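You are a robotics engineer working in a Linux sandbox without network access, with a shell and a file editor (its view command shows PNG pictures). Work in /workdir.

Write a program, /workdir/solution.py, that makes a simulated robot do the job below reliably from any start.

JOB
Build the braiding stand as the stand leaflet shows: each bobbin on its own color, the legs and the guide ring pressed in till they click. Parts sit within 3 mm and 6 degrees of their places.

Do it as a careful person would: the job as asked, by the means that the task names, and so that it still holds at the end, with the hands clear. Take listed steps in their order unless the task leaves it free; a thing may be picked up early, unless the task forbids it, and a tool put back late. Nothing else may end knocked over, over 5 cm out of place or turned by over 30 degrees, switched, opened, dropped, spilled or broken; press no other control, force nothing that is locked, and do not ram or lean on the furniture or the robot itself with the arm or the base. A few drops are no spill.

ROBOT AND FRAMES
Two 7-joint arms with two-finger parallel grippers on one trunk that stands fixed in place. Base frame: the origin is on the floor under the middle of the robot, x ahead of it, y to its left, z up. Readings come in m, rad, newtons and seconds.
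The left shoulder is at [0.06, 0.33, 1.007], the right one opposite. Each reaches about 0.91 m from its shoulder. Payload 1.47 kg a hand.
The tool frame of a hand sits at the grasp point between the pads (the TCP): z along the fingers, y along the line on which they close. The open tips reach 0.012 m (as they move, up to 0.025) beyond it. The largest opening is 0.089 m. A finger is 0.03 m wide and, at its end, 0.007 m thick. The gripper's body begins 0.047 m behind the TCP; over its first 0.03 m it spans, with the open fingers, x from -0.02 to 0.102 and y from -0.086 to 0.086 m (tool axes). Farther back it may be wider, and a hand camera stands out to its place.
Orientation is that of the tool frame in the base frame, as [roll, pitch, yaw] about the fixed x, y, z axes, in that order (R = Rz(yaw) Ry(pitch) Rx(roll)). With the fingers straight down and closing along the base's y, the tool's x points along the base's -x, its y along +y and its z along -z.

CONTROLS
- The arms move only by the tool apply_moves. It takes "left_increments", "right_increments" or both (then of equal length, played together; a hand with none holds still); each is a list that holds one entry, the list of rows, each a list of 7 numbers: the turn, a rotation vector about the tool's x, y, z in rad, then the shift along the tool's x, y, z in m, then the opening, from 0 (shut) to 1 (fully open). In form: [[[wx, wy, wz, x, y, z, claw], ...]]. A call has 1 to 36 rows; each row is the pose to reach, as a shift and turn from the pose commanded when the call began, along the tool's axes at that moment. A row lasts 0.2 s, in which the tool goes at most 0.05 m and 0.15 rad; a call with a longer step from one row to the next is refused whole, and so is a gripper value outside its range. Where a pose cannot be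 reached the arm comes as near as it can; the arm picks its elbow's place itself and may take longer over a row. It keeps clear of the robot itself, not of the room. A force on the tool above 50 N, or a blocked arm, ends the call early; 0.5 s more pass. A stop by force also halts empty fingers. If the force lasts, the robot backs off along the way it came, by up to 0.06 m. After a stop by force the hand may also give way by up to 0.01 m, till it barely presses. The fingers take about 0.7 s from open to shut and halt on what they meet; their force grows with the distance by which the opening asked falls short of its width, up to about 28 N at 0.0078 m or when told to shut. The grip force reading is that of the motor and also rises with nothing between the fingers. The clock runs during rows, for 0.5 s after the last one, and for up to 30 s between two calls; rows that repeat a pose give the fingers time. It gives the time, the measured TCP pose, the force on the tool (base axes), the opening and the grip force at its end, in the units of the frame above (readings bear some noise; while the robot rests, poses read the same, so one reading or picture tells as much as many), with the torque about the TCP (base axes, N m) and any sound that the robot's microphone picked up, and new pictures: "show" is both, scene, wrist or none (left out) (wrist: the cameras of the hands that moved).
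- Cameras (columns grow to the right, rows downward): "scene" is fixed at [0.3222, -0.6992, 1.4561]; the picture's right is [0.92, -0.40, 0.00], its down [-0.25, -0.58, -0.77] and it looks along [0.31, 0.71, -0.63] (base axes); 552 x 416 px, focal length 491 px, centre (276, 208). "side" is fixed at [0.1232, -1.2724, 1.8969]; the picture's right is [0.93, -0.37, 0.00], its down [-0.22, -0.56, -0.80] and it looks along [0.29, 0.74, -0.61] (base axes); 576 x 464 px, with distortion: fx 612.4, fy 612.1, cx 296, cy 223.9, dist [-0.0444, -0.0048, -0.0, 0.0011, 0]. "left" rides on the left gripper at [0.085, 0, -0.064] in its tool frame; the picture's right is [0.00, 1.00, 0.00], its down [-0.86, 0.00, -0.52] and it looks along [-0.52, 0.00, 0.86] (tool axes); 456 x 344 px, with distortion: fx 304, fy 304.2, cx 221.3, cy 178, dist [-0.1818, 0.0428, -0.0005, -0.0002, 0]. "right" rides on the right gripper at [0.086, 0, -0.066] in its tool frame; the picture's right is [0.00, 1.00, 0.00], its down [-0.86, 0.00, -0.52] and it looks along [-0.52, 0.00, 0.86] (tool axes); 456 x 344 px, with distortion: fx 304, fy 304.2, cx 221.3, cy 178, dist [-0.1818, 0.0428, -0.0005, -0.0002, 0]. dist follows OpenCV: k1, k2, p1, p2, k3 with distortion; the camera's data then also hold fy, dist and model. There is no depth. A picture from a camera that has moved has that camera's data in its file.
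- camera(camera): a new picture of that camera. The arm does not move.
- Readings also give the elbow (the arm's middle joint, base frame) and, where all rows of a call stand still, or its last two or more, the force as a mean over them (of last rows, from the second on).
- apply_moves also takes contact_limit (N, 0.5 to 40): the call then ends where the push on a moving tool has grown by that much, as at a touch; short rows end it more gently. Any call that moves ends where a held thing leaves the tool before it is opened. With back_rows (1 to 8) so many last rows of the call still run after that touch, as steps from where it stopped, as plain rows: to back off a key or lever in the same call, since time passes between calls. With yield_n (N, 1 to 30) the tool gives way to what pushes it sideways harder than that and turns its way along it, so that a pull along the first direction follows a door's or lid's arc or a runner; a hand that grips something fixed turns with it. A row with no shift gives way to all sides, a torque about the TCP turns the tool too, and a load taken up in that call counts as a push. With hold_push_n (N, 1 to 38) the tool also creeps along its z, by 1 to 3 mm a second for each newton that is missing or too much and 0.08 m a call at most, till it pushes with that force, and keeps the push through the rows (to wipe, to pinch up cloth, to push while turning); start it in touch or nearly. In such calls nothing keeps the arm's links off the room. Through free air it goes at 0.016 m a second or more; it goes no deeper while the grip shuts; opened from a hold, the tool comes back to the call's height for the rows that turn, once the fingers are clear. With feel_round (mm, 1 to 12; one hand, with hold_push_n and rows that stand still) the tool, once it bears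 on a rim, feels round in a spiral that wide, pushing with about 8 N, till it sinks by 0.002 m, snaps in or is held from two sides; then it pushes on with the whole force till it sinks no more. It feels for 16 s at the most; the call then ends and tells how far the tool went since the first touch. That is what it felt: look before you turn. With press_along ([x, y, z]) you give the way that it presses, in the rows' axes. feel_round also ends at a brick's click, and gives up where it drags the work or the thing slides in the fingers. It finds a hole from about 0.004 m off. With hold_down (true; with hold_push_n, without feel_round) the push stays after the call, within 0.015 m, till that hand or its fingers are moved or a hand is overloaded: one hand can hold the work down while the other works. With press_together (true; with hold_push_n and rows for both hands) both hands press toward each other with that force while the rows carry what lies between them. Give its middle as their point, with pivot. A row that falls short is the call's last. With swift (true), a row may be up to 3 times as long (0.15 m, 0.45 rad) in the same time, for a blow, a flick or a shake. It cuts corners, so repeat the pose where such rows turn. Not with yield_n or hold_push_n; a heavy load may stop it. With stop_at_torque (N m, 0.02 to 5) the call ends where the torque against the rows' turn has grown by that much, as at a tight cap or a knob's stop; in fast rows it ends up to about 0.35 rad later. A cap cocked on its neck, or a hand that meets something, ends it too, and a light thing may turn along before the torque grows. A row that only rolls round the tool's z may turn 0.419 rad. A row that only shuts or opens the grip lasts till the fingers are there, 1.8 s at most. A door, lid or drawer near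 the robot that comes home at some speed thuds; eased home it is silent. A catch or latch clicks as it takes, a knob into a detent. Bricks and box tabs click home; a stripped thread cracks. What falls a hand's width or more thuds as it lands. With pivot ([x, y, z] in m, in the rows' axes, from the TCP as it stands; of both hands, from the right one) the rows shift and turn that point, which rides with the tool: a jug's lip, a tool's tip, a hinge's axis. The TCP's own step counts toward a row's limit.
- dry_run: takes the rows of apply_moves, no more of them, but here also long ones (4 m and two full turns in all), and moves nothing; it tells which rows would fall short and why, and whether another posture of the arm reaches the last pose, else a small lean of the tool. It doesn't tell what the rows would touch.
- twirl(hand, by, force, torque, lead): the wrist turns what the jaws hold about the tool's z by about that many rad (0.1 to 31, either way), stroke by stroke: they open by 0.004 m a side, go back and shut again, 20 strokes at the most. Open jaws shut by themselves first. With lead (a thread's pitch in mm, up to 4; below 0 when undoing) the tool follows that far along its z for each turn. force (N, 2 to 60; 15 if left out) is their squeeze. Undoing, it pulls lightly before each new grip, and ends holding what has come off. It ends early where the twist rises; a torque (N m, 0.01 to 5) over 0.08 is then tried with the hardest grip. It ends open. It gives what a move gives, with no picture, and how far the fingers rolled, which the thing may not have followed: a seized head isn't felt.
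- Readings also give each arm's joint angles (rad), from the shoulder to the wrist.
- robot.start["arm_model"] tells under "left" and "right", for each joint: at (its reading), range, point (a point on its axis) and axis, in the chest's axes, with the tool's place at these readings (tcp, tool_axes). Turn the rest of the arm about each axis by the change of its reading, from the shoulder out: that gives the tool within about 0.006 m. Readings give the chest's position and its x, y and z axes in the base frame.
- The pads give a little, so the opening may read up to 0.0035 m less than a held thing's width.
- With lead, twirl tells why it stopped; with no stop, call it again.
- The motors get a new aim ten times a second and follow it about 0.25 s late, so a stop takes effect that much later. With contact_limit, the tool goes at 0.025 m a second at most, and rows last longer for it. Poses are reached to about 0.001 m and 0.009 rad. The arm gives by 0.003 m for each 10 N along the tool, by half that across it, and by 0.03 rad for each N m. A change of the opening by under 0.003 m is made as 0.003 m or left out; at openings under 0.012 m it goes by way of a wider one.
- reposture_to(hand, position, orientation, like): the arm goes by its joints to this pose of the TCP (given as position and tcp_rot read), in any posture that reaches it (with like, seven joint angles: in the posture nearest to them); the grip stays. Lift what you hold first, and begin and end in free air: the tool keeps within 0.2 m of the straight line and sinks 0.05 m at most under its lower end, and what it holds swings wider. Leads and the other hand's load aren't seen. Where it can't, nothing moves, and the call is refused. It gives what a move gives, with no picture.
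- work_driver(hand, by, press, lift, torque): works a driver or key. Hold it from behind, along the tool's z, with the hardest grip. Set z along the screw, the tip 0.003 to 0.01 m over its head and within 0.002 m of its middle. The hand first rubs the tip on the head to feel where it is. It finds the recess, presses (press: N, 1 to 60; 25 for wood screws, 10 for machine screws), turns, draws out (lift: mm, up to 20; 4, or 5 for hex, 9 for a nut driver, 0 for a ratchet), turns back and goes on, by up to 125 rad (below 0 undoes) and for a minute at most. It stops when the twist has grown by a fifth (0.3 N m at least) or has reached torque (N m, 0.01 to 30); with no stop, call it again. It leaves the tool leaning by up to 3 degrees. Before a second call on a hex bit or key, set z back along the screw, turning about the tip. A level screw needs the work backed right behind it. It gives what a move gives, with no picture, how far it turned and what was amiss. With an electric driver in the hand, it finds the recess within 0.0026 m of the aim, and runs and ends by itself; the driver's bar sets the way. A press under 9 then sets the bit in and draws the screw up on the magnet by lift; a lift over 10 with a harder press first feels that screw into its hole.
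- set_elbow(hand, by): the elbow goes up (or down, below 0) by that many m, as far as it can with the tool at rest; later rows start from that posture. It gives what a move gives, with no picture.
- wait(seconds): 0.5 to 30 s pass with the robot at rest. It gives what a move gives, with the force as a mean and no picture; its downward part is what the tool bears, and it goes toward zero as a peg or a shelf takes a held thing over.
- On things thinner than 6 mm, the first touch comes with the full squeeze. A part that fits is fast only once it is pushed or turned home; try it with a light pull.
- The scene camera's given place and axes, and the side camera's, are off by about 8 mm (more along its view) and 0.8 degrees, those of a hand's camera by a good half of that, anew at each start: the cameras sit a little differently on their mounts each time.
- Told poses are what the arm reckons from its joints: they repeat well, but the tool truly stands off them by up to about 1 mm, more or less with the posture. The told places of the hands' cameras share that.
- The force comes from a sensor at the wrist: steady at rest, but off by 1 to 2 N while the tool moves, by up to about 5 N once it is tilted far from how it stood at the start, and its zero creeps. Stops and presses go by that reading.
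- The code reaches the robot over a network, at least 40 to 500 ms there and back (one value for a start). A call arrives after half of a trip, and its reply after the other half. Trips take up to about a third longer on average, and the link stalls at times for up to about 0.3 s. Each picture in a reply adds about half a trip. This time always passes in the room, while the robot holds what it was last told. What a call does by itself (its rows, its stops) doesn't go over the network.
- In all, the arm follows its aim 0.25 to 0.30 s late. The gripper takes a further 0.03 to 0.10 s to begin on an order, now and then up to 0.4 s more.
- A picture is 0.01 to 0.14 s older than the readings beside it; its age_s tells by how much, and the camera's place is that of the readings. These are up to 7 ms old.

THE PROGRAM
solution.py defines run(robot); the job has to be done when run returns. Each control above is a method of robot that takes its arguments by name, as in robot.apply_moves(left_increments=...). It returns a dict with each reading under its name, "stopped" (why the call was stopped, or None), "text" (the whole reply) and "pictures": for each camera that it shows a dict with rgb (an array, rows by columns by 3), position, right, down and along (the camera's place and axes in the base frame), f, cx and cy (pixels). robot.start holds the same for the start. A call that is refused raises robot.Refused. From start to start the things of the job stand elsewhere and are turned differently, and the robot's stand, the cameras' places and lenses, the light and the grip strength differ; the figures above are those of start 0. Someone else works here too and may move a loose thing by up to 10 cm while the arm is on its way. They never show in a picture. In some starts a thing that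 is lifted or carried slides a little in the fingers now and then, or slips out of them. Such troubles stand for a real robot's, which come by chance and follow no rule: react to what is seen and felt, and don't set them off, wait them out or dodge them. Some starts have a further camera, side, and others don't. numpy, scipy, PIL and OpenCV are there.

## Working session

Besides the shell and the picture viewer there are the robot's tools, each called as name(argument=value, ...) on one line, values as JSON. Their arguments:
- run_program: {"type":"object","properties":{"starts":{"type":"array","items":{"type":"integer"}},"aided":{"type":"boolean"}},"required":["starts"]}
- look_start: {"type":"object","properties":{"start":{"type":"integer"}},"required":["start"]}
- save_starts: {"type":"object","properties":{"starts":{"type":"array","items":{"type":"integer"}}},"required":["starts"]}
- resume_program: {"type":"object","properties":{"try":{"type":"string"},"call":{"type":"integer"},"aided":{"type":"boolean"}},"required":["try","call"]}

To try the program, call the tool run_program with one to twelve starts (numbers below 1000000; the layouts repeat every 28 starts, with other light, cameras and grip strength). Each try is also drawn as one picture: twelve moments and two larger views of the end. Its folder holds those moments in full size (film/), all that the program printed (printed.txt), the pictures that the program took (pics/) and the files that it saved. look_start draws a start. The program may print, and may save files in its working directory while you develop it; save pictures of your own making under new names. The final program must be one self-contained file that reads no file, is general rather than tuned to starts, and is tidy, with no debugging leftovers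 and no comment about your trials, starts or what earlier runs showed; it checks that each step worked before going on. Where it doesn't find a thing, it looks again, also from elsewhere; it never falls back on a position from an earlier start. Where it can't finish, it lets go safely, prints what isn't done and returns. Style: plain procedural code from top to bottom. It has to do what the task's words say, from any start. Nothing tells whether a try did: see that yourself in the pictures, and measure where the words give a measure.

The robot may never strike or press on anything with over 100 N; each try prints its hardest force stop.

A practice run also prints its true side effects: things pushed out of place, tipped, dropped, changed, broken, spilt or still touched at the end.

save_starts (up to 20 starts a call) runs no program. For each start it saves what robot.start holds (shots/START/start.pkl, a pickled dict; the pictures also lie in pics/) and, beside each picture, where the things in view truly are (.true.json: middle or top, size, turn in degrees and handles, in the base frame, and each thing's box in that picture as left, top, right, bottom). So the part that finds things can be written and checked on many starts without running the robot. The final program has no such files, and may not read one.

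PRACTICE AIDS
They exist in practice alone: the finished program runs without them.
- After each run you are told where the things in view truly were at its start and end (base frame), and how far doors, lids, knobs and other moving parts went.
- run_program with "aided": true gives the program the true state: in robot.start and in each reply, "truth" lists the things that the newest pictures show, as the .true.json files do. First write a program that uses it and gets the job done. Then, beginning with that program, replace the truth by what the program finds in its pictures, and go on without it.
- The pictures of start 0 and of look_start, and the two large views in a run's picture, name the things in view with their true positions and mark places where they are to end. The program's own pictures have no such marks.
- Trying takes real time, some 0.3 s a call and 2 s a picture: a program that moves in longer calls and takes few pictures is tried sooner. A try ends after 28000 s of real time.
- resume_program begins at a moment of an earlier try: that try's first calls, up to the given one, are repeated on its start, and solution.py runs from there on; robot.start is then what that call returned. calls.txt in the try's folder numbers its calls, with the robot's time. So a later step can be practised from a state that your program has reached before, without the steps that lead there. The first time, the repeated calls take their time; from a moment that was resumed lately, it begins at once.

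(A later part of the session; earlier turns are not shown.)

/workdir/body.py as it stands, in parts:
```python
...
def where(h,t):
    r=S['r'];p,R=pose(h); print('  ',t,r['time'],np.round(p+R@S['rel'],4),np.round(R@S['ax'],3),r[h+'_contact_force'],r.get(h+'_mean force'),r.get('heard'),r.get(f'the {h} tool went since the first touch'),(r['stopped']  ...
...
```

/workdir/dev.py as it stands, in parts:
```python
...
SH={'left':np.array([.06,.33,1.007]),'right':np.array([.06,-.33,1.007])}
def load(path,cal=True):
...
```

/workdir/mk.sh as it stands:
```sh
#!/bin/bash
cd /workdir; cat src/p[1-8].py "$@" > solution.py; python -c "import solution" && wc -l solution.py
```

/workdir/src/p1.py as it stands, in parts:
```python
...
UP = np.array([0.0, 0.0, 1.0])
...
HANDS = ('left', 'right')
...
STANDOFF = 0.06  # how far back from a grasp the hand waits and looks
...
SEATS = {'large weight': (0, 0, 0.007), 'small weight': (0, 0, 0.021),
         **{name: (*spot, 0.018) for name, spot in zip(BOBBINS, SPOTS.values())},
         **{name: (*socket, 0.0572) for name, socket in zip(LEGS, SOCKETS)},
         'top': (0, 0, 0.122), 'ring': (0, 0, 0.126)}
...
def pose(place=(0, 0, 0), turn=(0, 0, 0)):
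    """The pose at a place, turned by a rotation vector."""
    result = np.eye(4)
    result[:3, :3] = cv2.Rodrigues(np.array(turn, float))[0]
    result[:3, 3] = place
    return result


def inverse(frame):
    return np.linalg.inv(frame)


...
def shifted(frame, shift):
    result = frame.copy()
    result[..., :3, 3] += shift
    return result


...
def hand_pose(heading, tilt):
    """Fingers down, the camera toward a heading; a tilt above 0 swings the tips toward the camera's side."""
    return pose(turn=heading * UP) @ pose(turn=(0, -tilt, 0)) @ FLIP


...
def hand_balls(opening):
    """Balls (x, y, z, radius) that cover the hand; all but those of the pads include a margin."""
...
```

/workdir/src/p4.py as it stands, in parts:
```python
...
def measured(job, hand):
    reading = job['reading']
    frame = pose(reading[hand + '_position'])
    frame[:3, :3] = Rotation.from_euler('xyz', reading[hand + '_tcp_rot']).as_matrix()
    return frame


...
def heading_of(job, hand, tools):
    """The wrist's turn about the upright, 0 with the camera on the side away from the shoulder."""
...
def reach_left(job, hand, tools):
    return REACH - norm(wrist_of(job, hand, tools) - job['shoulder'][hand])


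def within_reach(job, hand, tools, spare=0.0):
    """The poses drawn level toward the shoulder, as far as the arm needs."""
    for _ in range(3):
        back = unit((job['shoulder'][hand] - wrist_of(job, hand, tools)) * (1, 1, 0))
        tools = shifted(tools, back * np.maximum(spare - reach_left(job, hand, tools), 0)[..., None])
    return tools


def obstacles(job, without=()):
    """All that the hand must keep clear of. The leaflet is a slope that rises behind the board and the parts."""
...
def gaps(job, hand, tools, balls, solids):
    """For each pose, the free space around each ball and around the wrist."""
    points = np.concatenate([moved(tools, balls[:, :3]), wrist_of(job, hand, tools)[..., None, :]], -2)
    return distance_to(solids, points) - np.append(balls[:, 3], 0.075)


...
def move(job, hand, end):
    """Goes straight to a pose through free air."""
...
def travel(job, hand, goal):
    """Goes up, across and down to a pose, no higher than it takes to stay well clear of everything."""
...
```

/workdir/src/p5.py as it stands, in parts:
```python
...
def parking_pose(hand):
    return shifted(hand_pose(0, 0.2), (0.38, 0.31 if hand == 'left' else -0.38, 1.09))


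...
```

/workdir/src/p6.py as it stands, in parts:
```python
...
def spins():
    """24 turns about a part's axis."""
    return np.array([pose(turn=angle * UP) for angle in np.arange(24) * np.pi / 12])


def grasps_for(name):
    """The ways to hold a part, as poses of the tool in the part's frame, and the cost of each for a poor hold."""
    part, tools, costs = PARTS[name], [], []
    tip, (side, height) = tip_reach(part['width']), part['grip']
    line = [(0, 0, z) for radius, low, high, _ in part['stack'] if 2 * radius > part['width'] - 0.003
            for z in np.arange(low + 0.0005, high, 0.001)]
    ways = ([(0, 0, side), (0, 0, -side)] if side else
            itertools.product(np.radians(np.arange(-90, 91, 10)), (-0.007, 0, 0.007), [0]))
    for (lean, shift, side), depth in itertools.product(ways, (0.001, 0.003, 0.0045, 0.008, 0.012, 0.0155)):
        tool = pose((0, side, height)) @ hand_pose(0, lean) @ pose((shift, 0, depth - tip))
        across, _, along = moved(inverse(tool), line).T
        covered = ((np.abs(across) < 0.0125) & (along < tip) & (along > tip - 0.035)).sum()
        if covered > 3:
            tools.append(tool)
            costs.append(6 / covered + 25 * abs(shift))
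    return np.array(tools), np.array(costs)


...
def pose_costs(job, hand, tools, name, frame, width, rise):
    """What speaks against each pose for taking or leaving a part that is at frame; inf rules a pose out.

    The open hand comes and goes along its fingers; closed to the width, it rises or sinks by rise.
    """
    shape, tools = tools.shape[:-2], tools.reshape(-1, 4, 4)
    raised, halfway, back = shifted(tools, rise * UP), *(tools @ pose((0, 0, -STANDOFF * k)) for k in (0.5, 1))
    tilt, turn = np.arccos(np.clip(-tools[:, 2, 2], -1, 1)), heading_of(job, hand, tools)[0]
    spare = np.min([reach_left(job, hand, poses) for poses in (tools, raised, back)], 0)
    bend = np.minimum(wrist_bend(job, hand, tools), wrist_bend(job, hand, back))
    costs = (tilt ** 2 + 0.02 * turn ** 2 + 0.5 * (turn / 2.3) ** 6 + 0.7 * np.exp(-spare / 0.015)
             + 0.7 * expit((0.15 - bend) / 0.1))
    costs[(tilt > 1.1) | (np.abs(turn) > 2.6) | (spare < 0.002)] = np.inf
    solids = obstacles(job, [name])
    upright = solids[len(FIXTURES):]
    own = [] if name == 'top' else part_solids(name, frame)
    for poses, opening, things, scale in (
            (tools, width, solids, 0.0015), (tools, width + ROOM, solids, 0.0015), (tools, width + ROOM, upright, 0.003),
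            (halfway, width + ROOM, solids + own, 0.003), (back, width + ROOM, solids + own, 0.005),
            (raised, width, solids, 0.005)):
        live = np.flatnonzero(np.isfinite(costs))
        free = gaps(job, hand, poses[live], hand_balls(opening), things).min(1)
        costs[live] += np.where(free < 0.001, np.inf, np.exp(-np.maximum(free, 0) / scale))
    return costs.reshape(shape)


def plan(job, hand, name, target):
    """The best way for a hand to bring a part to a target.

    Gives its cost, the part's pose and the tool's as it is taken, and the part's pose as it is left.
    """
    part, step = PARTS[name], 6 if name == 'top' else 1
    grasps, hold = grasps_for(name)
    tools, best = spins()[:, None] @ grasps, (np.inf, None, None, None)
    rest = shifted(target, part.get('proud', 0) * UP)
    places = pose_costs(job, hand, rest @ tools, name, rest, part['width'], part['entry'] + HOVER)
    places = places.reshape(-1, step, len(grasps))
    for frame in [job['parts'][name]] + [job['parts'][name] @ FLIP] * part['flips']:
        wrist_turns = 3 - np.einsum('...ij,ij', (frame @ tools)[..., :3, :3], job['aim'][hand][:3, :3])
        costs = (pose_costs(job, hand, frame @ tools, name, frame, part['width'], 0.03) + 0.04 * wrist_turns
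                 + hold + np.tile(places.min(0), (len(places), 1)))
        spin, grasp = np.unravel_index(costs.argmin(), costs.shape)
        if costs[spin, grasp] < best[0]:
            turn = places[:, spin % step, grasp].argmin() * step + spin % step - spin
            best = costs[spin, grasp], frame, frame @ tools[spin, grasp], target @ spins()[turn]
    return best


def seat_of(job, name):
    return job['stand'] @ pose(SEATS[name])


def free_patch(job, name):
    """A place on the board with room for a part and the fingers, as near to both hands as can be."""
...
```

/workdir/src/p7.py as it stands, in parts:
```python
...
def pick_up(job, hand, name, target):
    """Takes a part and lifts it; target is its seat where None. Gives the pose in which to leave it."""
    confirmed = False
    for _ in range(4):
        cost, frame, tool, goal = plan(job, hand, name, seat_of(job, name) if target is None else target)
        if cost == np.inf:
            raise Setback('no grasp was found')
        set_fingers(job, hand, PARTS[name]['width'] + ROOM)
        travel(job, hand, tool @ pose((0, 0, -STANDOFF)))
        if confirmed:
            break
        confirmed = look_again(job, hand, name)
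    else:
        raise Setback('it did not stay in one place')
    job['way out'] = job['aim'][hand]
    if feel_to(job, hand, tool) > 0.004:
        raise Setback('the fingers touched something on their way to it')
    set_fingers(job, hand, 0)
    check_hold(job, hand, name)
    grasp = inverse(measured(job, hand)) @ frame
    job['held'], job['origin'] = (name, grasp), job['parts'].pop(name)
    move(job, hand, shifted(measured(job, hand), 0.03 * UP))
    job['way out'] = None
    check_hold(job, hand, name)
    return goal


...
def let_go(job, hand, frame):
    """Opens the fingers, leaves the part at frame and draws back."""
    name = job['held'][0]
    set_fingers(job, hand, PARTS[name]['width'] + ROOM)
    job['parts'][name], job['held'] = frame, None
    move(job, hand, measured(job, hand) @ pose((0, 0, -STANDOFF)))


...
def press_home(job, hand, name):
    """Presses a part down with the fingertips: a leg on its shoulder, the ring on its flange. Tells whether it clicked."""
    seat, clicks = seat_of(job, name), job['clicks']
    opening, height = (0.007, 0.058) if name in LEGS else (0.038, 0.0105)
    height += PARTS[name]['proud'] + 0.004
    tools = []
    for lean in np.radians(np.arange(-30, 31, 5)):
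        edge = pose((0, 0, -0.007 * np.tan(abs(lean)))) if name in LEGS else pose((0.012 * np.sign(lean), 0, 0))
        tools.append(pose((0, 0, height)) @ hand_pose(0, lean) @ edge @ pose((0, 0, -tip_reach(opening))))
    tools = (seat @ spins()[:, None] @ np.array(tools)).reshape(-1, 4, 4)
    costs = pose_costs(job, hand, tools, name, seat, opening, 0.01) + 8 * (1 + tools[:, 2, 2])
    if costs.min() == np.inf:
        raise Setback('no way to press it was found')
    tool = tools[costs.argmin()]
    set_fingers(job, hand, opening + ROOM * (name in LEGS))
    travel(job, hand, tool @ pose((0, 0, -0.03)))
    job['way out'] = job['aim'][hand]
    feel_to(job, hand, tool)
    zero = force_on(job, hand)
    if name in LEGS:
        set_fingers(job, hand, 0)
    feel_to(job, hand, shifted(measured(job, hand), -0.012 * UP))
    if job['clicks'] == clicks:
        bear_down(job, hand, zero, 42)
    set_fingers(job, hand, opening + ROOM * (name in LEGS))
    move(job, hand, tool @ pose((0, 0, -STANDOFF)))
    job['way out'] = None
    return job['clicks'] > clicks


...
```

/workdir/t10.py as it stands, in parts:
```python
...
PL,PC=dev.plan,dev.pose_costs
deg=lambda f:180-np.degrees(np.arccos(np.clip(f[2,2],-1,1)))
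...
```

```bash
cd /workdir && cat > t11.py <<'E'
from t10 import *
L=pickle.load(open('layouts/00.pkl','rb'))
job=dict(shoulder=SH,parts=dict(L['parts']),stand=L['stand'],aim={h:parking_pose(h) for h in HANDS})
for n in ['large weight','small weight','red bobbin']: job['parts'][n]=seat_of(job,n)
n='green bobbin'; f=job['parts'][n]; print(f[:3,3])
G,hold=grasps_for(n); T=(f@spins()[:,None]@G)
c=PC(job,'left',T,n,f,.03,.03); print(c.min())
c=PC(job,'left',seat_of(job,n)@spins()[:,None]@G,n,seat_of(job,n),.03,.034); print(c.min())
t=f@hand_pose(-np.arctan2(f[1,0],f[0,0])-.1,.5)@pose((0,0,-.02))
S=obstacles(job,[n]); B=hand_balls(.044)
print(reach_left(job,'left',t), [round(float(gaps(job,'left',t[None],B,[s]).min()),3) for s in S])
L=pickle.load(open('layouts/03.pkl','rb'))
job=dict(shoulder=SH,parts=dict(L['parts']),stand=L['stand'],aim={h:parking_pose(h) for h in HANDS})
for n in list(SEATS)[:-2]: job['parts'][n]=seat_of(job,n)
p=free_patch(job,'top'); print(p)
f=seat_of(job,'top'); G,hold=grasps_for('top'); T=f@spins()[:,None]@G
for h in HANDS: print(reach_left(job,h,T).max(),reach_left(job,h,shifted(T,.025*UP)).max(),reach_left(job,h,shifted(T,.06*UP)).max())
E
python t11.py
```

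```text
[0.806 0.162 0.763]
inf
0.04876533988181269
0.06812218474864895 [0.008, 0.024, 0.019, 0.34, 0.268, 0.203, 0.101, 0.153, 0.017, 0.081, 0.069, 0.155, 0.162, 0.104, 0.016, 0.335, 0.047, 0.009, -0.005, -0.007, -0.032, 0.242, 0.093, 0.094, 0.129, 0.41, 0.066, 0.059]
[ 0.564 -0.133  0.757]
0.015357581989993818 0.009344375334352728 -0.0006177821050687982
-0.03964936916473505 -0.04518070265979757 -0.05436214079023027
```

```bash
cd /workdir && cat > t11.py <<'E'
from t10 import *
L=pickle.load(open('layouts/00.pkl','rb'))
job=dict(shoulder=SH,parts=dict(L['parts']),stand=L['stand'],aim={h:parking_pose(h) for h in HANDS})
for n in ['large weight','small weight','red bobbin']: job['parts'][n]=seat_of(job,n)
print({n:f[:3,3] for n,f in job['parts'].items() if 'bob' in n})
n='green bobbin'; f=pose(job['parts'][n][:3,3])
G,hold=grasps_for(n); T=(f@np.array([pose(turn=a*UP) for a in np.radians(np.arange(0,360,5))])[:,None]@G).reshape(-1,4,4)
S=obstacles(job,[n]); B=hand_balls(.044)
for h in HANDS:
    sp=np.min([reach_left(job,h,t) for t in (T,T@pose((0,0,-.06)))],0); ok=(sp>0)&(T[:,2,2]<-.3)&(np.abs(heading_of(job,h,T)[0])<2.8); t=T[ok]
    g=gaps(job,h,t,B,S); g0=gaps(job,h,t,B,S[:9]).min(1); g1=gaps(job,h,t,B,S[9:]); sc=np.where(g0>.001,g1.min(1),-1)
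    for k in np.argsort(-sc)[:8]:
        b=g1[k].argmin(); which=np.argmin([gaps(job,h,t[k:k+1],B,[s]).min() for s in S[9:]])+9
        print(h,'%.4f'%sc[k],'tilt %.0f'%(deg(t[k])*np.sign(t[k][2,0])),'heading %.0f'%np.degrees(heading_of(job,h,t[k])[1]),'spare %.3f'%sp[ok][k],'ball',B[b] if b<len(B) else 'wrist','solid',which,inverse(S[which][0])[:3,3])
E
python t11.py; OMP_NUM_THREADS=1 python t10.py 2.5 1 2 4 5 6 7 8 9 10 11
```

```text
{'yellow bobbin': array([0.651, 0.321, 0.763]), 'green bobbin': array([0.806, 0.162, 0.763]), 'red bobbin': array([0.757, 0.013, 0.787]), 'blue bobbin': array([0.832, 0.269, 0.755])}
left 0.0076 tilt 50 heading 55 spare 0.000 ball [-0.044  0.    -0.098  0.031] solid 26 [0.757 0.013 0.787]
left 0.0075 tilt 50 heading 55 spare 0.000 ball [ 0.    -0.058 -0.049  0.016] solid 20 [0.741 0.183 0.821]
left 0.0061 tilt 50 heading 50 spare 0.017 ball [ 0.    -0.058 -0.049  0.016] solid 20 [0.741 0.183 0.821]
left 0.0046 tilt 50 heading 50 spare 0.016 ball [ 0.    -0.058 -0.049  0.016] solid 20 [0.741 0.183 0.821]
left 0.0034 tilt 50 heading 50 spare 0.016 ball [ 0.    -0.058 -0.049  0.016] solid 20 [0.741 0.183 0.821]
left 0.0034 tilt 60 heading -80 spare 0.000 ball [ 0.     0.058 -0.049  0.016] solid 20 [0.741 0.183 0.821]
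left 0.0017 tilt 50 heading 50 spare 0.016 ball [ 0.    -0.058 -0.049  0.016] solid 20 [0.741 0.183 0.821]
left 0.0003 tilt 50 heading 45 spare 0.033 ball [-0.044  0.    -0.098  0.031] solid 10 [0.691 0.079 0.78 ]
layout 1
layout 2
  green bobbin  2.70 l seat pick 29/ 1.7 place 60/ 1.1 g[-0.  0. 24.]  1s
layout 4
layout 5
layout 6
  green bobbin  3.22 l seat pick 51/-0.1 place 40/-1.4 g[-7.  0. 24.]  1s
layout 7
layout 8
layout 9
layout 10
  green bobbin  4.10 l seat pick 52/ 0.3 place 40/-1.9 g[-7. -0. 24.]  1s
layout 11
  green bobbin  2.56 r seat pick 41/ 2.2 place 50/ 1.0 g[-0.  0. 24.]  1s
  top           0.82 r RELAY0 pick  0/-0.5 place  0/-0.2 g[  0. -43.  19.]  0s
```

View /workdir/runs/008_start0/film.png

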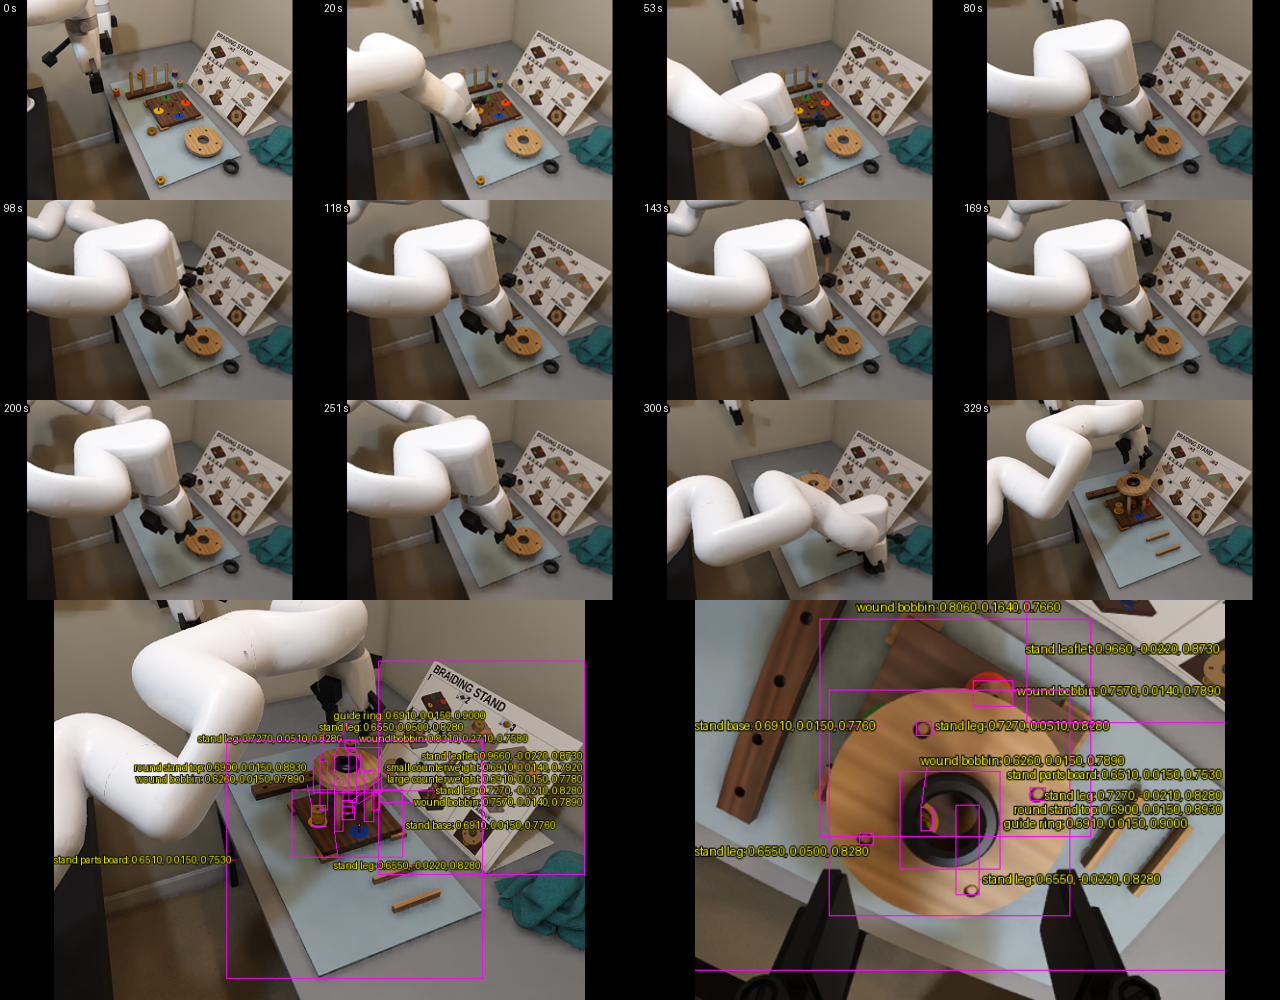

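```bash
cd /workdir && python - <<'E'
p='src/p6.py'; s=open(p).read()
s=s.replace('''    """24 turns about a part's axis."""
    return np.array([pose(turn=angle * UP) for angle in np.arange(24) * np.pi / 12])
''','''    """Turns about a part's axis, in steps of 5 degrees."""
    return np.array([pose(turn=angle * UP) for angle in np.radians(np.arange(0, 360, 5))])


def standoff(job, hand, tools):
    """The poses from which the hand comes to these, and to which it draws back."""
    return within_reach(job, hand, tools @ pose((0, 0, -STANDOFF)), 0.003)
''')
s=s.replace('''    raised, halfway, back = shifted(tools, rise * UP), *(tools @ pose((0, 0, -STANDOFF * k)) for k in (0.5, 1))
''','''    raised, back = shifted(tools, rise * UP), standoff(job, hand, tools)
    halfway = (tools + back) / 2
''')
s=s.replace("for poses in (tools, raised, back)], 0)","for poses in (tools, raised)], 0)")
s=s.replace("6 if name == 'top' else 1","18 if name == 'top' else 1")
s=s.replace("costs.append(6 / covered + 25 * abs(shift))","costs.append(6 / covered + 25 * abs(shift) + depth)")
s=s.replace("        if covered > 3:","        if covered > 3 and (lean or not shift):")
open(p,'w').write(s)
p='src/p7.py'; s=open(p).read()
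s=s.replace("travel(job, hand, tool @ pose((0, 0, -STANDOFF)))","travel(job, hand, standoff(job, hand, tool))")
s=s.replace("move(job, hand, measured(job, hand) @ pose((0, 0, -STANDOFF)))","move(job, hand, standoff(job, hand, measured(job, hand)))")
s=s.replace("move(job, hand, tool @ pose((0, 0, -STANDOFF)))","move(job, hand, standoff(job, hand, tool))")
s=s.replace("travel(job, hand, tool @ pose((0, 0, -0.03)))","travel(job, hand, (tool + standoff(job, hand, tool)) / 2)")
open(p,'w').write(s)
E
./mk.sh src/dev_rec.py; time OMP_NUM_THREADS=1 python t10.py 2.2 0 3 11
```

```text
1359 solution.py
layout 0
  green bobbin  3.18 l seat pick 50/ 1.1 place 50/ 1.0 g[ 0. -0. 24.]  2s
layout 3
  red bobbin    3.58 l seat pick 29/ 1.3 place 60/ 0.6 g[-7.  0. 24.]  1s
  top           0.92 r RELAY0 pick  0/-1.2 place  0/ 0.7 g[  0. -43.  19.]  0s
layout 11
  green bobbin  2.56 r seat pick 41/ 2.2 place 50/ 1.0 g[-0.  0. 24.]  2s
  top           0.82 r RELAY0 pick  0/-0.5 place  0/-0.2 g[  0. -43.  19.]  1s
real	1m35.387s
user	1m30.490s
sys	0m3.228s
```

run_program(starts=[0], aided=true)

```text
start 0: the program crashed; ended at 619 s after 350 calls; force stops 0; side effects: stand leg is still touched; picture: runs/015_start0/film.png
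truly, at the start (base frame, m): large counterweight middle [0.556, -0.073, 0.755], turned -117.0 degrees; small counterweight middle [0.499, -0.291, 0.755], turned -81.0 degrees; wound bobbin middle [0.831, 0.271, 0.758], turned -146.0 degrees; wound bobbin middle [0.493, 0.225, 0.766], turned 153.0 degrees; wound bobbin middle [0.65, 0.323, 0.766], turned 125.0 degrees; wound bobbin middle [0.805, 0.164, 0.766], turned -99.0 degrees; round stand top middle [0.71, -0.21, 0.77], turned -90.0 degrees; stand leg middle [0.56, 0.185, 0.823], turned -90.0 degrees; stand leg middle [0.62, 0.185, 0.823], turned -90.0 degrees; stand leg middle [0.68, 0.185, 0.823], turned -90.0 degrees; stand leg middle [0.74, 0.185, 0.823], turned -90.0 degrees; guide ring middle [0.746, -0.338, 0.75], turned 68.0 degrees; stand parts board middle [0.65, 0.015, 0.753], turned -90.0 degrees; stand base middle [0.69, 0.015, 0.776], turned -90.0 degrees
truly, at the end (base frame, m): large counterweight middle [0.689, 0.016, 0.778], turned -138.0 degrees; small counterweight middle [0.689, 0.015, 0.792], turned 24.0 degrees; wound bobbin middle [0.689, -0.051, 0.789], turned 163.0 degrees; wound bobbin middle [0.755, 0.015, 0.789], turned 158.0 degrees; wound bobbin middle [0.622, 0.015, 0.789], turned 79.0 degrees; wound bobbin middle [0.688, 0.08, 0.789], turned -114.0 degrees; round stand top middle [0.71, -0.21, 0.77], turned -90.0 degrees; stand leg middle [0.725, -0.021, 0.828], turned -95.0 degrees; stand leg middle [0.725, 0.051, 0.828], turned -106.0 degrees; stand leg middle [0.653, -0.021, 0.828], turned -106.0 degrees; stand leg middle [0.65, 0.052, 0.859], turned -101.0 degrees; guide ring middle [0.746, -0.338, 0.75], turned 68.0 degrees; stand base middle [0.689, 0.015, 0.776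], turned -90.0 degrees; stand parts board middle [0.65, 0.015, 0.753], turned -90.0 degrees; stand leaflet middle [0.966, -0.022, 0.873], turned -87.0 degrees
Traceback (most recent call last):
  File "solution.py", line 1357, in run
    try: _run(robot)
         ~~~~^^^^^^^
  File "solution.py", line 1283, in run
    build_in(job, name)
    ~~~~~~~~^^^^^^^^^^^
  File "solution.py", line 1268, in build_in
    clicked = insert(job, hand, goal)
  File "solution.py", line 1213, in insert
    raise Setback('it did not go into its seat')
<run_path>.Setback: it did not go into its seat
```

```bash
cd /workdir && cut -c1-230 runs/015_start0/log.txt | sed -n 1,135p
```

```text
  34.9   align calibrate base [ -4.4  -0.6 -13.9  -0.7   0.9  -2.3   1.6   4.4  13.3 -15.7] [0.93 0.95 0.97 0.97 0.97 0.97]
  67.2   align calibrate base [ 1.2 -1.1 -1.8  5.9  2.3 -1.1  2.7 -1.7  1.4 20.3] [0.93 0.91 0.94 0.94 0.86 0.93]
  67.2   judge take_stock leg 1 0.80 [-0.1 -0.  -0.3]
  67.2   judge take_stock leg 2 0.78 [-0.  -0.2 -0.2]
  67.2   judge take_stock leg 4 0.75 [-0.1 -0.1 -0.9]
  67.2   judge take_stock leg 3 0.77 [-0.1 -0.2 -0.6]
  67.2   judge take_stock top 0.87 [-0.1 -0.1 -0.4]
  67.2 STOCK 32s [0.69   0.0145 0.7713] [0.6893 0.015  0.7703] {'leg 1': ([0.559, 0.185, 0.822], 0.1), 'leg 2': ([0.619, 0.185, 0.822], 0.1), 'leg 3': ([0.679, 0.185, 0.822], 0.0), 'leg 4': ([0.739, 0.185, 0.821], 0.0), 'top': ([0
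  67.2   plan left 1.16 pick tilt 10 turn 0.6 place tilt 10 turn 0.0 grasp [ 0.   0.  22.9] 0.3s
  67.2   plan right 1.25 pick tilt 10 turn 0.1 place tilt 10 turn 0.0 grasp [ 0.   0.  22.9] 0.3s
  67.2 CHOOSE large weight left seat 0.7s
 102.1   plan left 1.16 pick tilt 10 turn 0.6 place tilt 10 turn 0.0 grasp [ 0.  -0.  22.9] 0.3s
 103.7     set_fingers l [0.3802 0.31   1.0893] lag [ 0.3 -0.1 -0.5] F [0.4 0.2 0.3] op 0.054   
 110.0   judge look_again large weight 0.85 [ 0.2  0.2 -0.6]
 110.0   search 0.84 (array([ 0.3,  0.2, -0.4]), 0.0)
 110.0   search 0.81 (array([-0.2, -0.2,  0.3]), 0.2)
 110.0   look True [ 0.5554 -0.0737  0.7543] 0.2 truth large counterweight err [-0.6 -0.7 -0.7] tilt 0 2.0s
 110.0   plan left 1.18 pick tilt 10 turn 0.6 place tilt 10 turn 0.0 grasp [ 0.  -0.  22.9] 0.4s
 113.4     set_fingers l [ 0.5418 -0.0718  0.8348] lag [ 0.8  0.9 -0.9] F [0.2 0.1 0.2] op 0.054   
 119.3     feel_to l [ 0.5515 -0.0738  0.777 ] lag [ 0.1 -0.3  0.1] F [0.5 0.2 0. ] op 0.054   
 121.1     set_fingers l [ 0.5515 -0.0733  0.7766] lag [ 0.1  0.3 -0.3] F [0.6 0.1 0.2] op 0.04   
 127.3   align look_in_hand large weight [ -0.4   0.6   0.9  -1.4 -17.   -0.2] [0.74]
 127.3   align fit base [-0.3  0.1  0.3  0.   0.  -0.4] [0.94]
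 127.3   in hand truth large counterweight err [-0.8  0.3 -1.5] tilt 0 stand [0.6897 0.0146 0.7716]
 130.7     feel_to l [0.6864 0.0173 0.8297] lag [-0.1  0.3 31.9] F [-0.2 -0.2 -1.2] op 0.04  stopped in row 5 (left hand): the force on the tool changed by as much as was asked; the commanded pose now li 
 131.7     bear_down l [0.6864 0.0172 0.8274] lag [ 0.1 -0.1  0.7] F [ 0.4  0.  -1.3] op 0.04   
 132.7     bear_down l [0.6864 0.0175 0.8247] lag [0.1 0.1 1. ] F [ 0.  -0.1 -1.4] op 0.04   
 133.8     bear_down l [0.6866 0.0174 0.8217] lag [0.4 0.1 1. ] F [ 0.7 -0.2 -0.7] op 0.04   
 134.8     bear_down l [0.6864 0.0173 0.8189] lag [0.2 0.1 1.2] F [ 0.5  0.1 -0.9] op 0.04   
 135.8     bear_down l [0.6865 0.0174 0.8153] lag [0.3 0.1 0.6] F [ 0.2 -0.1 -1. ] op 0.04   
 136.7     bear_down l [0.6864 0.0172 0.8162] lag [ 0.  -0.1  0.9] F [ 0.  -0.3 -1.2] op 0.04   
 136.7   lowered False [-0.2  0.2 14.4]
 138.3   align look_in_hand large weight [ -0.4  -0.2   0.3  -0.3 -13.4  -0.1] [0.74]
 138.3   align fit base [ 0.2 -0.   0.2  0.   0.  -0.1] [0.95]
 138.3   in hand truth large counterweight err [-1.5 -0.2 -2. ] tilt 1 stand [0.6899 0.0146 0.7719]
 142.5     feel_to l [0.6862 0.0166 0.8305] lag [-0.5 -0.2 32.1] F [ 0.   0.5 -0.4] op 0.04  stopped in row 5 (left hand): the force on the tool changed by as much as was asked; the commanded pose now li 
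 146.7     lower_onto l [0.686  0.0177 0.7991] lag [ -0.2   1.1 -31.4] F [-1.   0.8  2.2] op 0.04  stopped in row 5 (left hand): it sank and bears again, or is held from two sides; the commanded pose is now th 
 147.6     relax l [0.6854 0.0181 0.8012] lag [ 0.   0.1 -0.1] F [ 0.4  0.  -1.4] op 0.04   
 147.6   lowered True [-1.1  1.2 -1.2]
 148.6     set_fingers l [0.6854 0.0182 0.8014] lag [0.  0.2 0.1] F [ 0.6  0.  -0.4] op 0.054   
 149.8   judge in_seat large weight 0.73 [ 0.6  1.7 -0.7]
 149.8   plan left 1.57 pick tilt 19 turn -0.2 place tilt 20 turn 0.5 grasp [-7.   0.  23.8] 0.3s
 149.8   plan right 1.25 pick tilt 8 turn -1.4 place tilt 10 turn 0.0 grasp [ 0.   0.  23.8] 0.4s
 149.8 CHOOSE small weight right seat 0.7s
 156.3   plan right 1.25 pick tilt 8 turn -1.4 place tilt 10 turn 0.0 grasp [ 0.   0.  23.8] 0.5s
 158.0     set_fingers r [ 0.3802 -0.3799  1.0897] lag [ 0.2  0.1 -0.2] F [-0.  -0.4 -0. ] op 0.0424   
 164.0   judge look_again small weight 0.80 [-0.3  1.1 -0.6]
 164.0   search 0.79 (array([-0.6,  1.1, -1.3]), 0.0)
 164.0   search 0.78 (array([ 0.4, -0.7,  1.4]), 5.4)
 164.0   look True [ 0.4991 -0.2908  0.7542] 5.4 truth small counterweight err [ 0.1  0.2 -0.8] tilt 0 1.3s
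 164.0   plan right 1.17 pick tilt 7 turn -1.4 place tilt 10 turn 0.0 grasp [ 0.  -0.  23.8] 0.4s
 166.7     set_fingers r [ 0.4908 -0.2823  0.837 ] lag [ 0.1 -0.1  0.1] F [-0.2 -0.4 -0.2] op 0.0424   
 172.4     feel_to r [ 0.4972 -0.2889  0.7775] lag [ 0.3 -0.3 -0.3] F [-0.1 -0.2 -0.2] op 0.0424   
 173.4     set_fingers r [ 0.4967 -0.289   0.7776] lag [-0.3 -0.3 -0.1] F [-0.  -0.4  0.2] op 0.028   
 181.9   align look_in_hand small weight [-3.5  0.5  1.6 -0.8 13.7 -0.1] [0.48]
 181.9   align fit base [-0.2 -0.5  0.4  0.   0.  -0.3] [0.94]
 181.9   in hand truth small counterweight err [-2.8 -0.9 -3. ] tilt 5 stand [0.6892 0.0145 0.7707]
 186.0     feel_to r [0.6884 0.0147 0.8325] lag [-0.4  0.1 19.4] F [ 0.  -0.2 -0.6] op 0.028  stopped in row 4 (right hand): the force on the tool changed by as much as was asked; the commanded pose now l 
 190.1     lower_onto r [0.6869 0.0134 0.8139] lag [ -1.5  -1.3 -18.6] F [-1.7 -1.2  3.9] op 0.028  stopped in row 5 (right hand): it sank and bears again, or is held from two sides; the commanded pose is now t 
 191.0     relax r [0.6869 0.0134 0.8165] lag [ 0.7  0.2 -0.1] F [ 0.1 -0.3 -0.9] op 0.028   
 191.0   lowered True [-1.7 -0.9 -0.6]
 192.0     set_fingers r [0.687  0.0135 0.8167] lag [0.8 0.3 0.1] F [ 0.1 -0.2 -0.2] op 0.042   
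 193.2   judge in_seat small weight 0.56 [ 0.3 -0.7 -0.5]
 193.2   plan left 0.76 pick tilt 20 turn -1.3 place tilt 20 turn -0.0 grasp [ 0.   0.  20.2] 0.6s
 193.2   plan right 0.70 pick tilt 20 turn -0.6 place tilt 20 turn -0.0 grasp [ 0.   0.  20.2] 0.4s
 193.2 CHOOSE red bobbin right seat 1.0s
 193.2   plan right 0.70 pick tilt 20 turn -0.6 place tilt 20 turn -0.0 grasp [ 0.   0.  20.2] 0.4s
 196.2     set_fingers r [0.6787 0.0085 0.876 ] lag [0.2 0.2 0. ] F [-0.5 -0.  -0.2] op 0.0452   
 203.9   judge look_again red bobbin 0.80 [ 0.2 -0.2 -1. ]
 203.9   search 0.81 (array([ 0.2, -0.3, -1.2]), 0.1)
 203.9   search 0.72 (array([0.1, 0.1, 1. ]), 0.1)
 203.9   look True [0.4921 0.2244 0.765 ] 0.1 truth wound bobbin err [-0.9 -0.6 -1. ] tilt 0 3.2s
 203.9   plan right 0.70 pick tilt 20 turn -0.6 place tilt 20 turn -0.0 grasp [-0.   0.  20.2] 0.4s
 208.4     set_fingers r [0.4657 0.216  0.8406] lag [-0.3  0.7  0.1] F [-0.4 -0.7 -0.3] op 0.0452   
 214.2     feel_to r [0.4861 0.2214 0.7842] lag [ 0.5 -0.6  0.3] F [ 0.1 -0.4  0.2] op 0.0452   
 215.8     set_fingers r [0.4861 0.2213 0.7841] lag [ 0.3 -0.6  0.1] F [ 0.1 -0.4 -0.2] op 0.03   
 224.2   align look_in_hand red bobbin [-0.8  1.1  1.3  0.7 -9.3  0.4] [0.63]
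 224.2   align fit base [ 0.3 -0.1 -0.2  0.   0.   1.3] [0.95]
 224.2   in hand truth wound bobbin err [-1.4 -0.8 -2.3] tilt 0 stand [0.6895 0.0144 0.7704]
 227.7     feel_to r [0.7494 0.0122 0.8267] lag [-0.   0.2 21.8] F [-0.5 -0.8 -0.4] op 0.03  stopped in row 4 (right hand): the force on the tool changed by as much as was asked; the commanded pose now l 
 234.7     lower_onto r [0.7467 0.0104 0.8065] lag [ -2.7  -1.8 -20.2] F [-0.9 -1.2  5.4] op 0.03  stopped in row 5 (right hand): it sank and bears again, or is held from two sides; the commanded pose is now t 
 235.6     relax r [0.747  0.0101 0.8098] lag [ 0.6 -0.  -0.2] F [ 0.2 -0.3 -0.5] op 0.03   
 235.6   lowered True [-2.1 -1.7  1. ]
 236.6     set_fingers r [0.7468 0.0101 0.8102] lag [ 0.4 -0.   0.2] F [-0.1 -0.5 -0.2] op 0.044   
 237.8   judge in_seat red bobbin 0.63 [-0.8 -1.1 -0.6]
 237.8   plan left 3.20 pick tilt 50 turn 1.1 place tilt 50 turn 1.0 grasp [ 0.   0.  23.7] 0.4s
 237.8   plan right none
 237.8 CHOOSE green bobbin left seat 0.6s
 244.7   plan left 3.20 pick tilt 50 turn 1.1 place tilt 50 turn 1.0 grasp [ 0.   0.  23.7] 0.4s
 246.1     set_fingers l [0.3812 0.3102 1.09  ] lag [0.9 0.1 0. ] F [0.1 0.1 0. ] op 0.044   
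 252.0   judge look_again green bobbin 0.74 [ 0.4 -0.3 -1.3]
 252.0   search 0.74 (array([ 0.5, -0.2, -1.7]), 0.1)
 252.0   search 0.70 (array([-0.4,  0.1,  1.5]), 0.3)
 252.0   look True [0.805  0.1637 0.7656] 0.3 truth wound bobbin err [ 0.  -0.3 -0.4] tilt 0 3.5s
 252.0   plan left 3.14 pick tilt 50 turn 1.1 place tilt 50 turn 1.0 grasp [ 0.   0.  23.7] 0.4s
 256.8     set_fingers l [0.7631 0.1132 0.8187] lag [-0.5 -0.8 -0.4] F [ 0.4 -0.  -0.2] op 0.044   
 261.5     feel_to l [0.7936 0.1486 0.7806] lag [ 0.2 -1.  -0.1] F [ 0.9 -1.3  0.5] op 0.044   
 263.4     set_fingers l [0.793  0.1487 0.7807] lag [-0.5 -0.7 -0. ] F [ 0.8 -0.   0.4] op 0.0296   
 268.2   align look_in_hand green bobbin [-2.4  1.5  2.6  0.1 25.2  1.6] [0.56]
 268.2   align fit base [-0.5 -0.6 -0.4  0.   0.  -2.4] [0.93]
 268.2   in hand truth wound bobbin err [ 1.2  0.3 -3.3] tilt 0 stand [0.6895 0.014  0.7715]
 272.3     feel_to l [0.674  0.07   0.8049] lag [ 0.9 -0.   0.4] F [0.9 0.9 1.6] op 0.0296   
 272.3   lowered True [ 0.9  0.1 -3.5]
 273.4     set_fingers l [0.6728 0.0698 0.8041] lag [-0.5 -0.2 -0.5] F [0.5 0.  0.3] op 0.0436   
 274.4   judge in_seat green bobbin 0.64 [-0.6 -0.9 -1.5]
 274.4   plan left 0.35 pick tilt 0 turn 0.4 place tilt 0 turn -0.0 grasp [ 0.   0.  20.2] 1.0s
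 274.4   plan right 4.07 pick tilt 60 turn -0.4 place tilt 60 turn -1.2 grasp [ 0.   0.  23.7] 0.5s
 274.4 CHOOSE yellow bobbin left seat 1.5s
 274.4   plan left 0.35 pick tilt 0 turn 0.4 place tilt 0 turn -0.0 grasp [ 0.   0.  20.2] 0.9s
 277.8     set_fingers l [0.6361 0.0441 0.8437] lag [ 0.1  0.1 -0.3] F [ 0.3 -0.1 -0.1] op 0.0436   
 284.3   judge look_again yellow bobbin 0.77 [-1.3  0.2 -0.9]
 284.3   search 0.77 (array([-1.4,  0.1, -1. ]), 0.1)
 284.3   search 0.76 (array([1.2, 0.1, 1.2]), 0.0)
 284.3   look True [0.6502 0.322  0.766 ] 0.0 truth wound bobbin err [ 0.2 -1.   0. ] tilt 0 3.5s
 284.3   plan left 0.32 pick tilt 0 turn 0.3 place tilt 0 turn -0.0 grasp [-0.  -0.  20.2] 1.1s
 289.8     set_fingers l [0.6509 0.3219 0.8453] lag [ 0.3  0.  -0.5] F [0.6 0.  0.2] op 0.0436   
 294.3     feel_to l [0.6504 0.322  0.7861] lag [ 0.3 -0.  -0.1] F [ 0.5 -0.1 -0.2] op 0.0436   
 295.3     set_fingers l [0.6505 0.3222 0.7862] lag [0.3 0.2 0. ] F [0.4 0.4 0.1] op 0.03   
 301.6   align look_in_hand yellow bobbin [ 0.9  0.2 -0.2  0.3 54.8 -0. ] [0.42]
 301.6   align fit base [-0.3  0.1  0.1  0.   0.  -1.2] [0.95]
 301.6   in hand truth wound bobbin err [ 0.9 -0.7  0. ] tilt 0 stand [0.6892 0.0141 0.7716]
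 305.9     feel_to l [0.6243 0.0142 0.823 ] lag [ 0.6 -0.2 17.4] F [ 3.7 -1.7 -1.9] op 0.03  stopped in row 5 (left hand): the force on the tool changed by as much as was asked; the commanded pose now li 
 306.9     bear_down l [0.6247 0.0145 0.8217] lag [-0.6  0.8  1.7] F [ 1.7 -0.5 -0.3] op 0.03   
 308.0     bear_down l [0.6243 0.0137 0.8186] lag [-1.1  0.5  1.6] F [ 1.2  0.3 -0.6] op 0.03   
 309.0     bear_down l [0.6245 0.0141 0.8155] lag [-1.1  0.4  1.5] F [ 0.5 -0.1 -0.2] op 0.03   
 310.0     bear_down l [0.6247 0.0141 0.8125] lag [-0.8  0.4  1.5] F [ 0.3  0.1 -0.5] op 0.03   
 311.1     bear_down l [0.6245 0.0143 0.8099] lag [-0.6  0.5  1.9] F [ 0.3  0.4 -0.4] op 0.03   
 311.9     bear_down l [0.6243 0.0142 0.8122] lag [0.  0.  2.3] F [ 2.8 -0.9  0.1] op 0.03   
 312.8     relax l [0.6244 0.0141 0.812 ] lag [-0.9  0.3  1.9] F [ 1.2 -0.3 -0.3] op 0.03   
 312.8   lowered True [ 0.7 -0.3  2.4]
 313.8     set_fingers l [0.6244 0.0141 0.812 ] lag [-0.9  0.3  1.9] F [ 0.7 -0.1 -0.1] op 0.0436   
 315.6   judge in_seat yellow bobbin 0.58 [-0.2  0.4 -0.5]
 315.6   plan left 0.79 pick tilt 20 turn 0.1 place tilt 20 turn -0.3 grasp [-0.  -0.  23.7] 0.4s
 315.6   plan right none
 315.6 CHOOSE blue bobbin left seat 0.8s
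```

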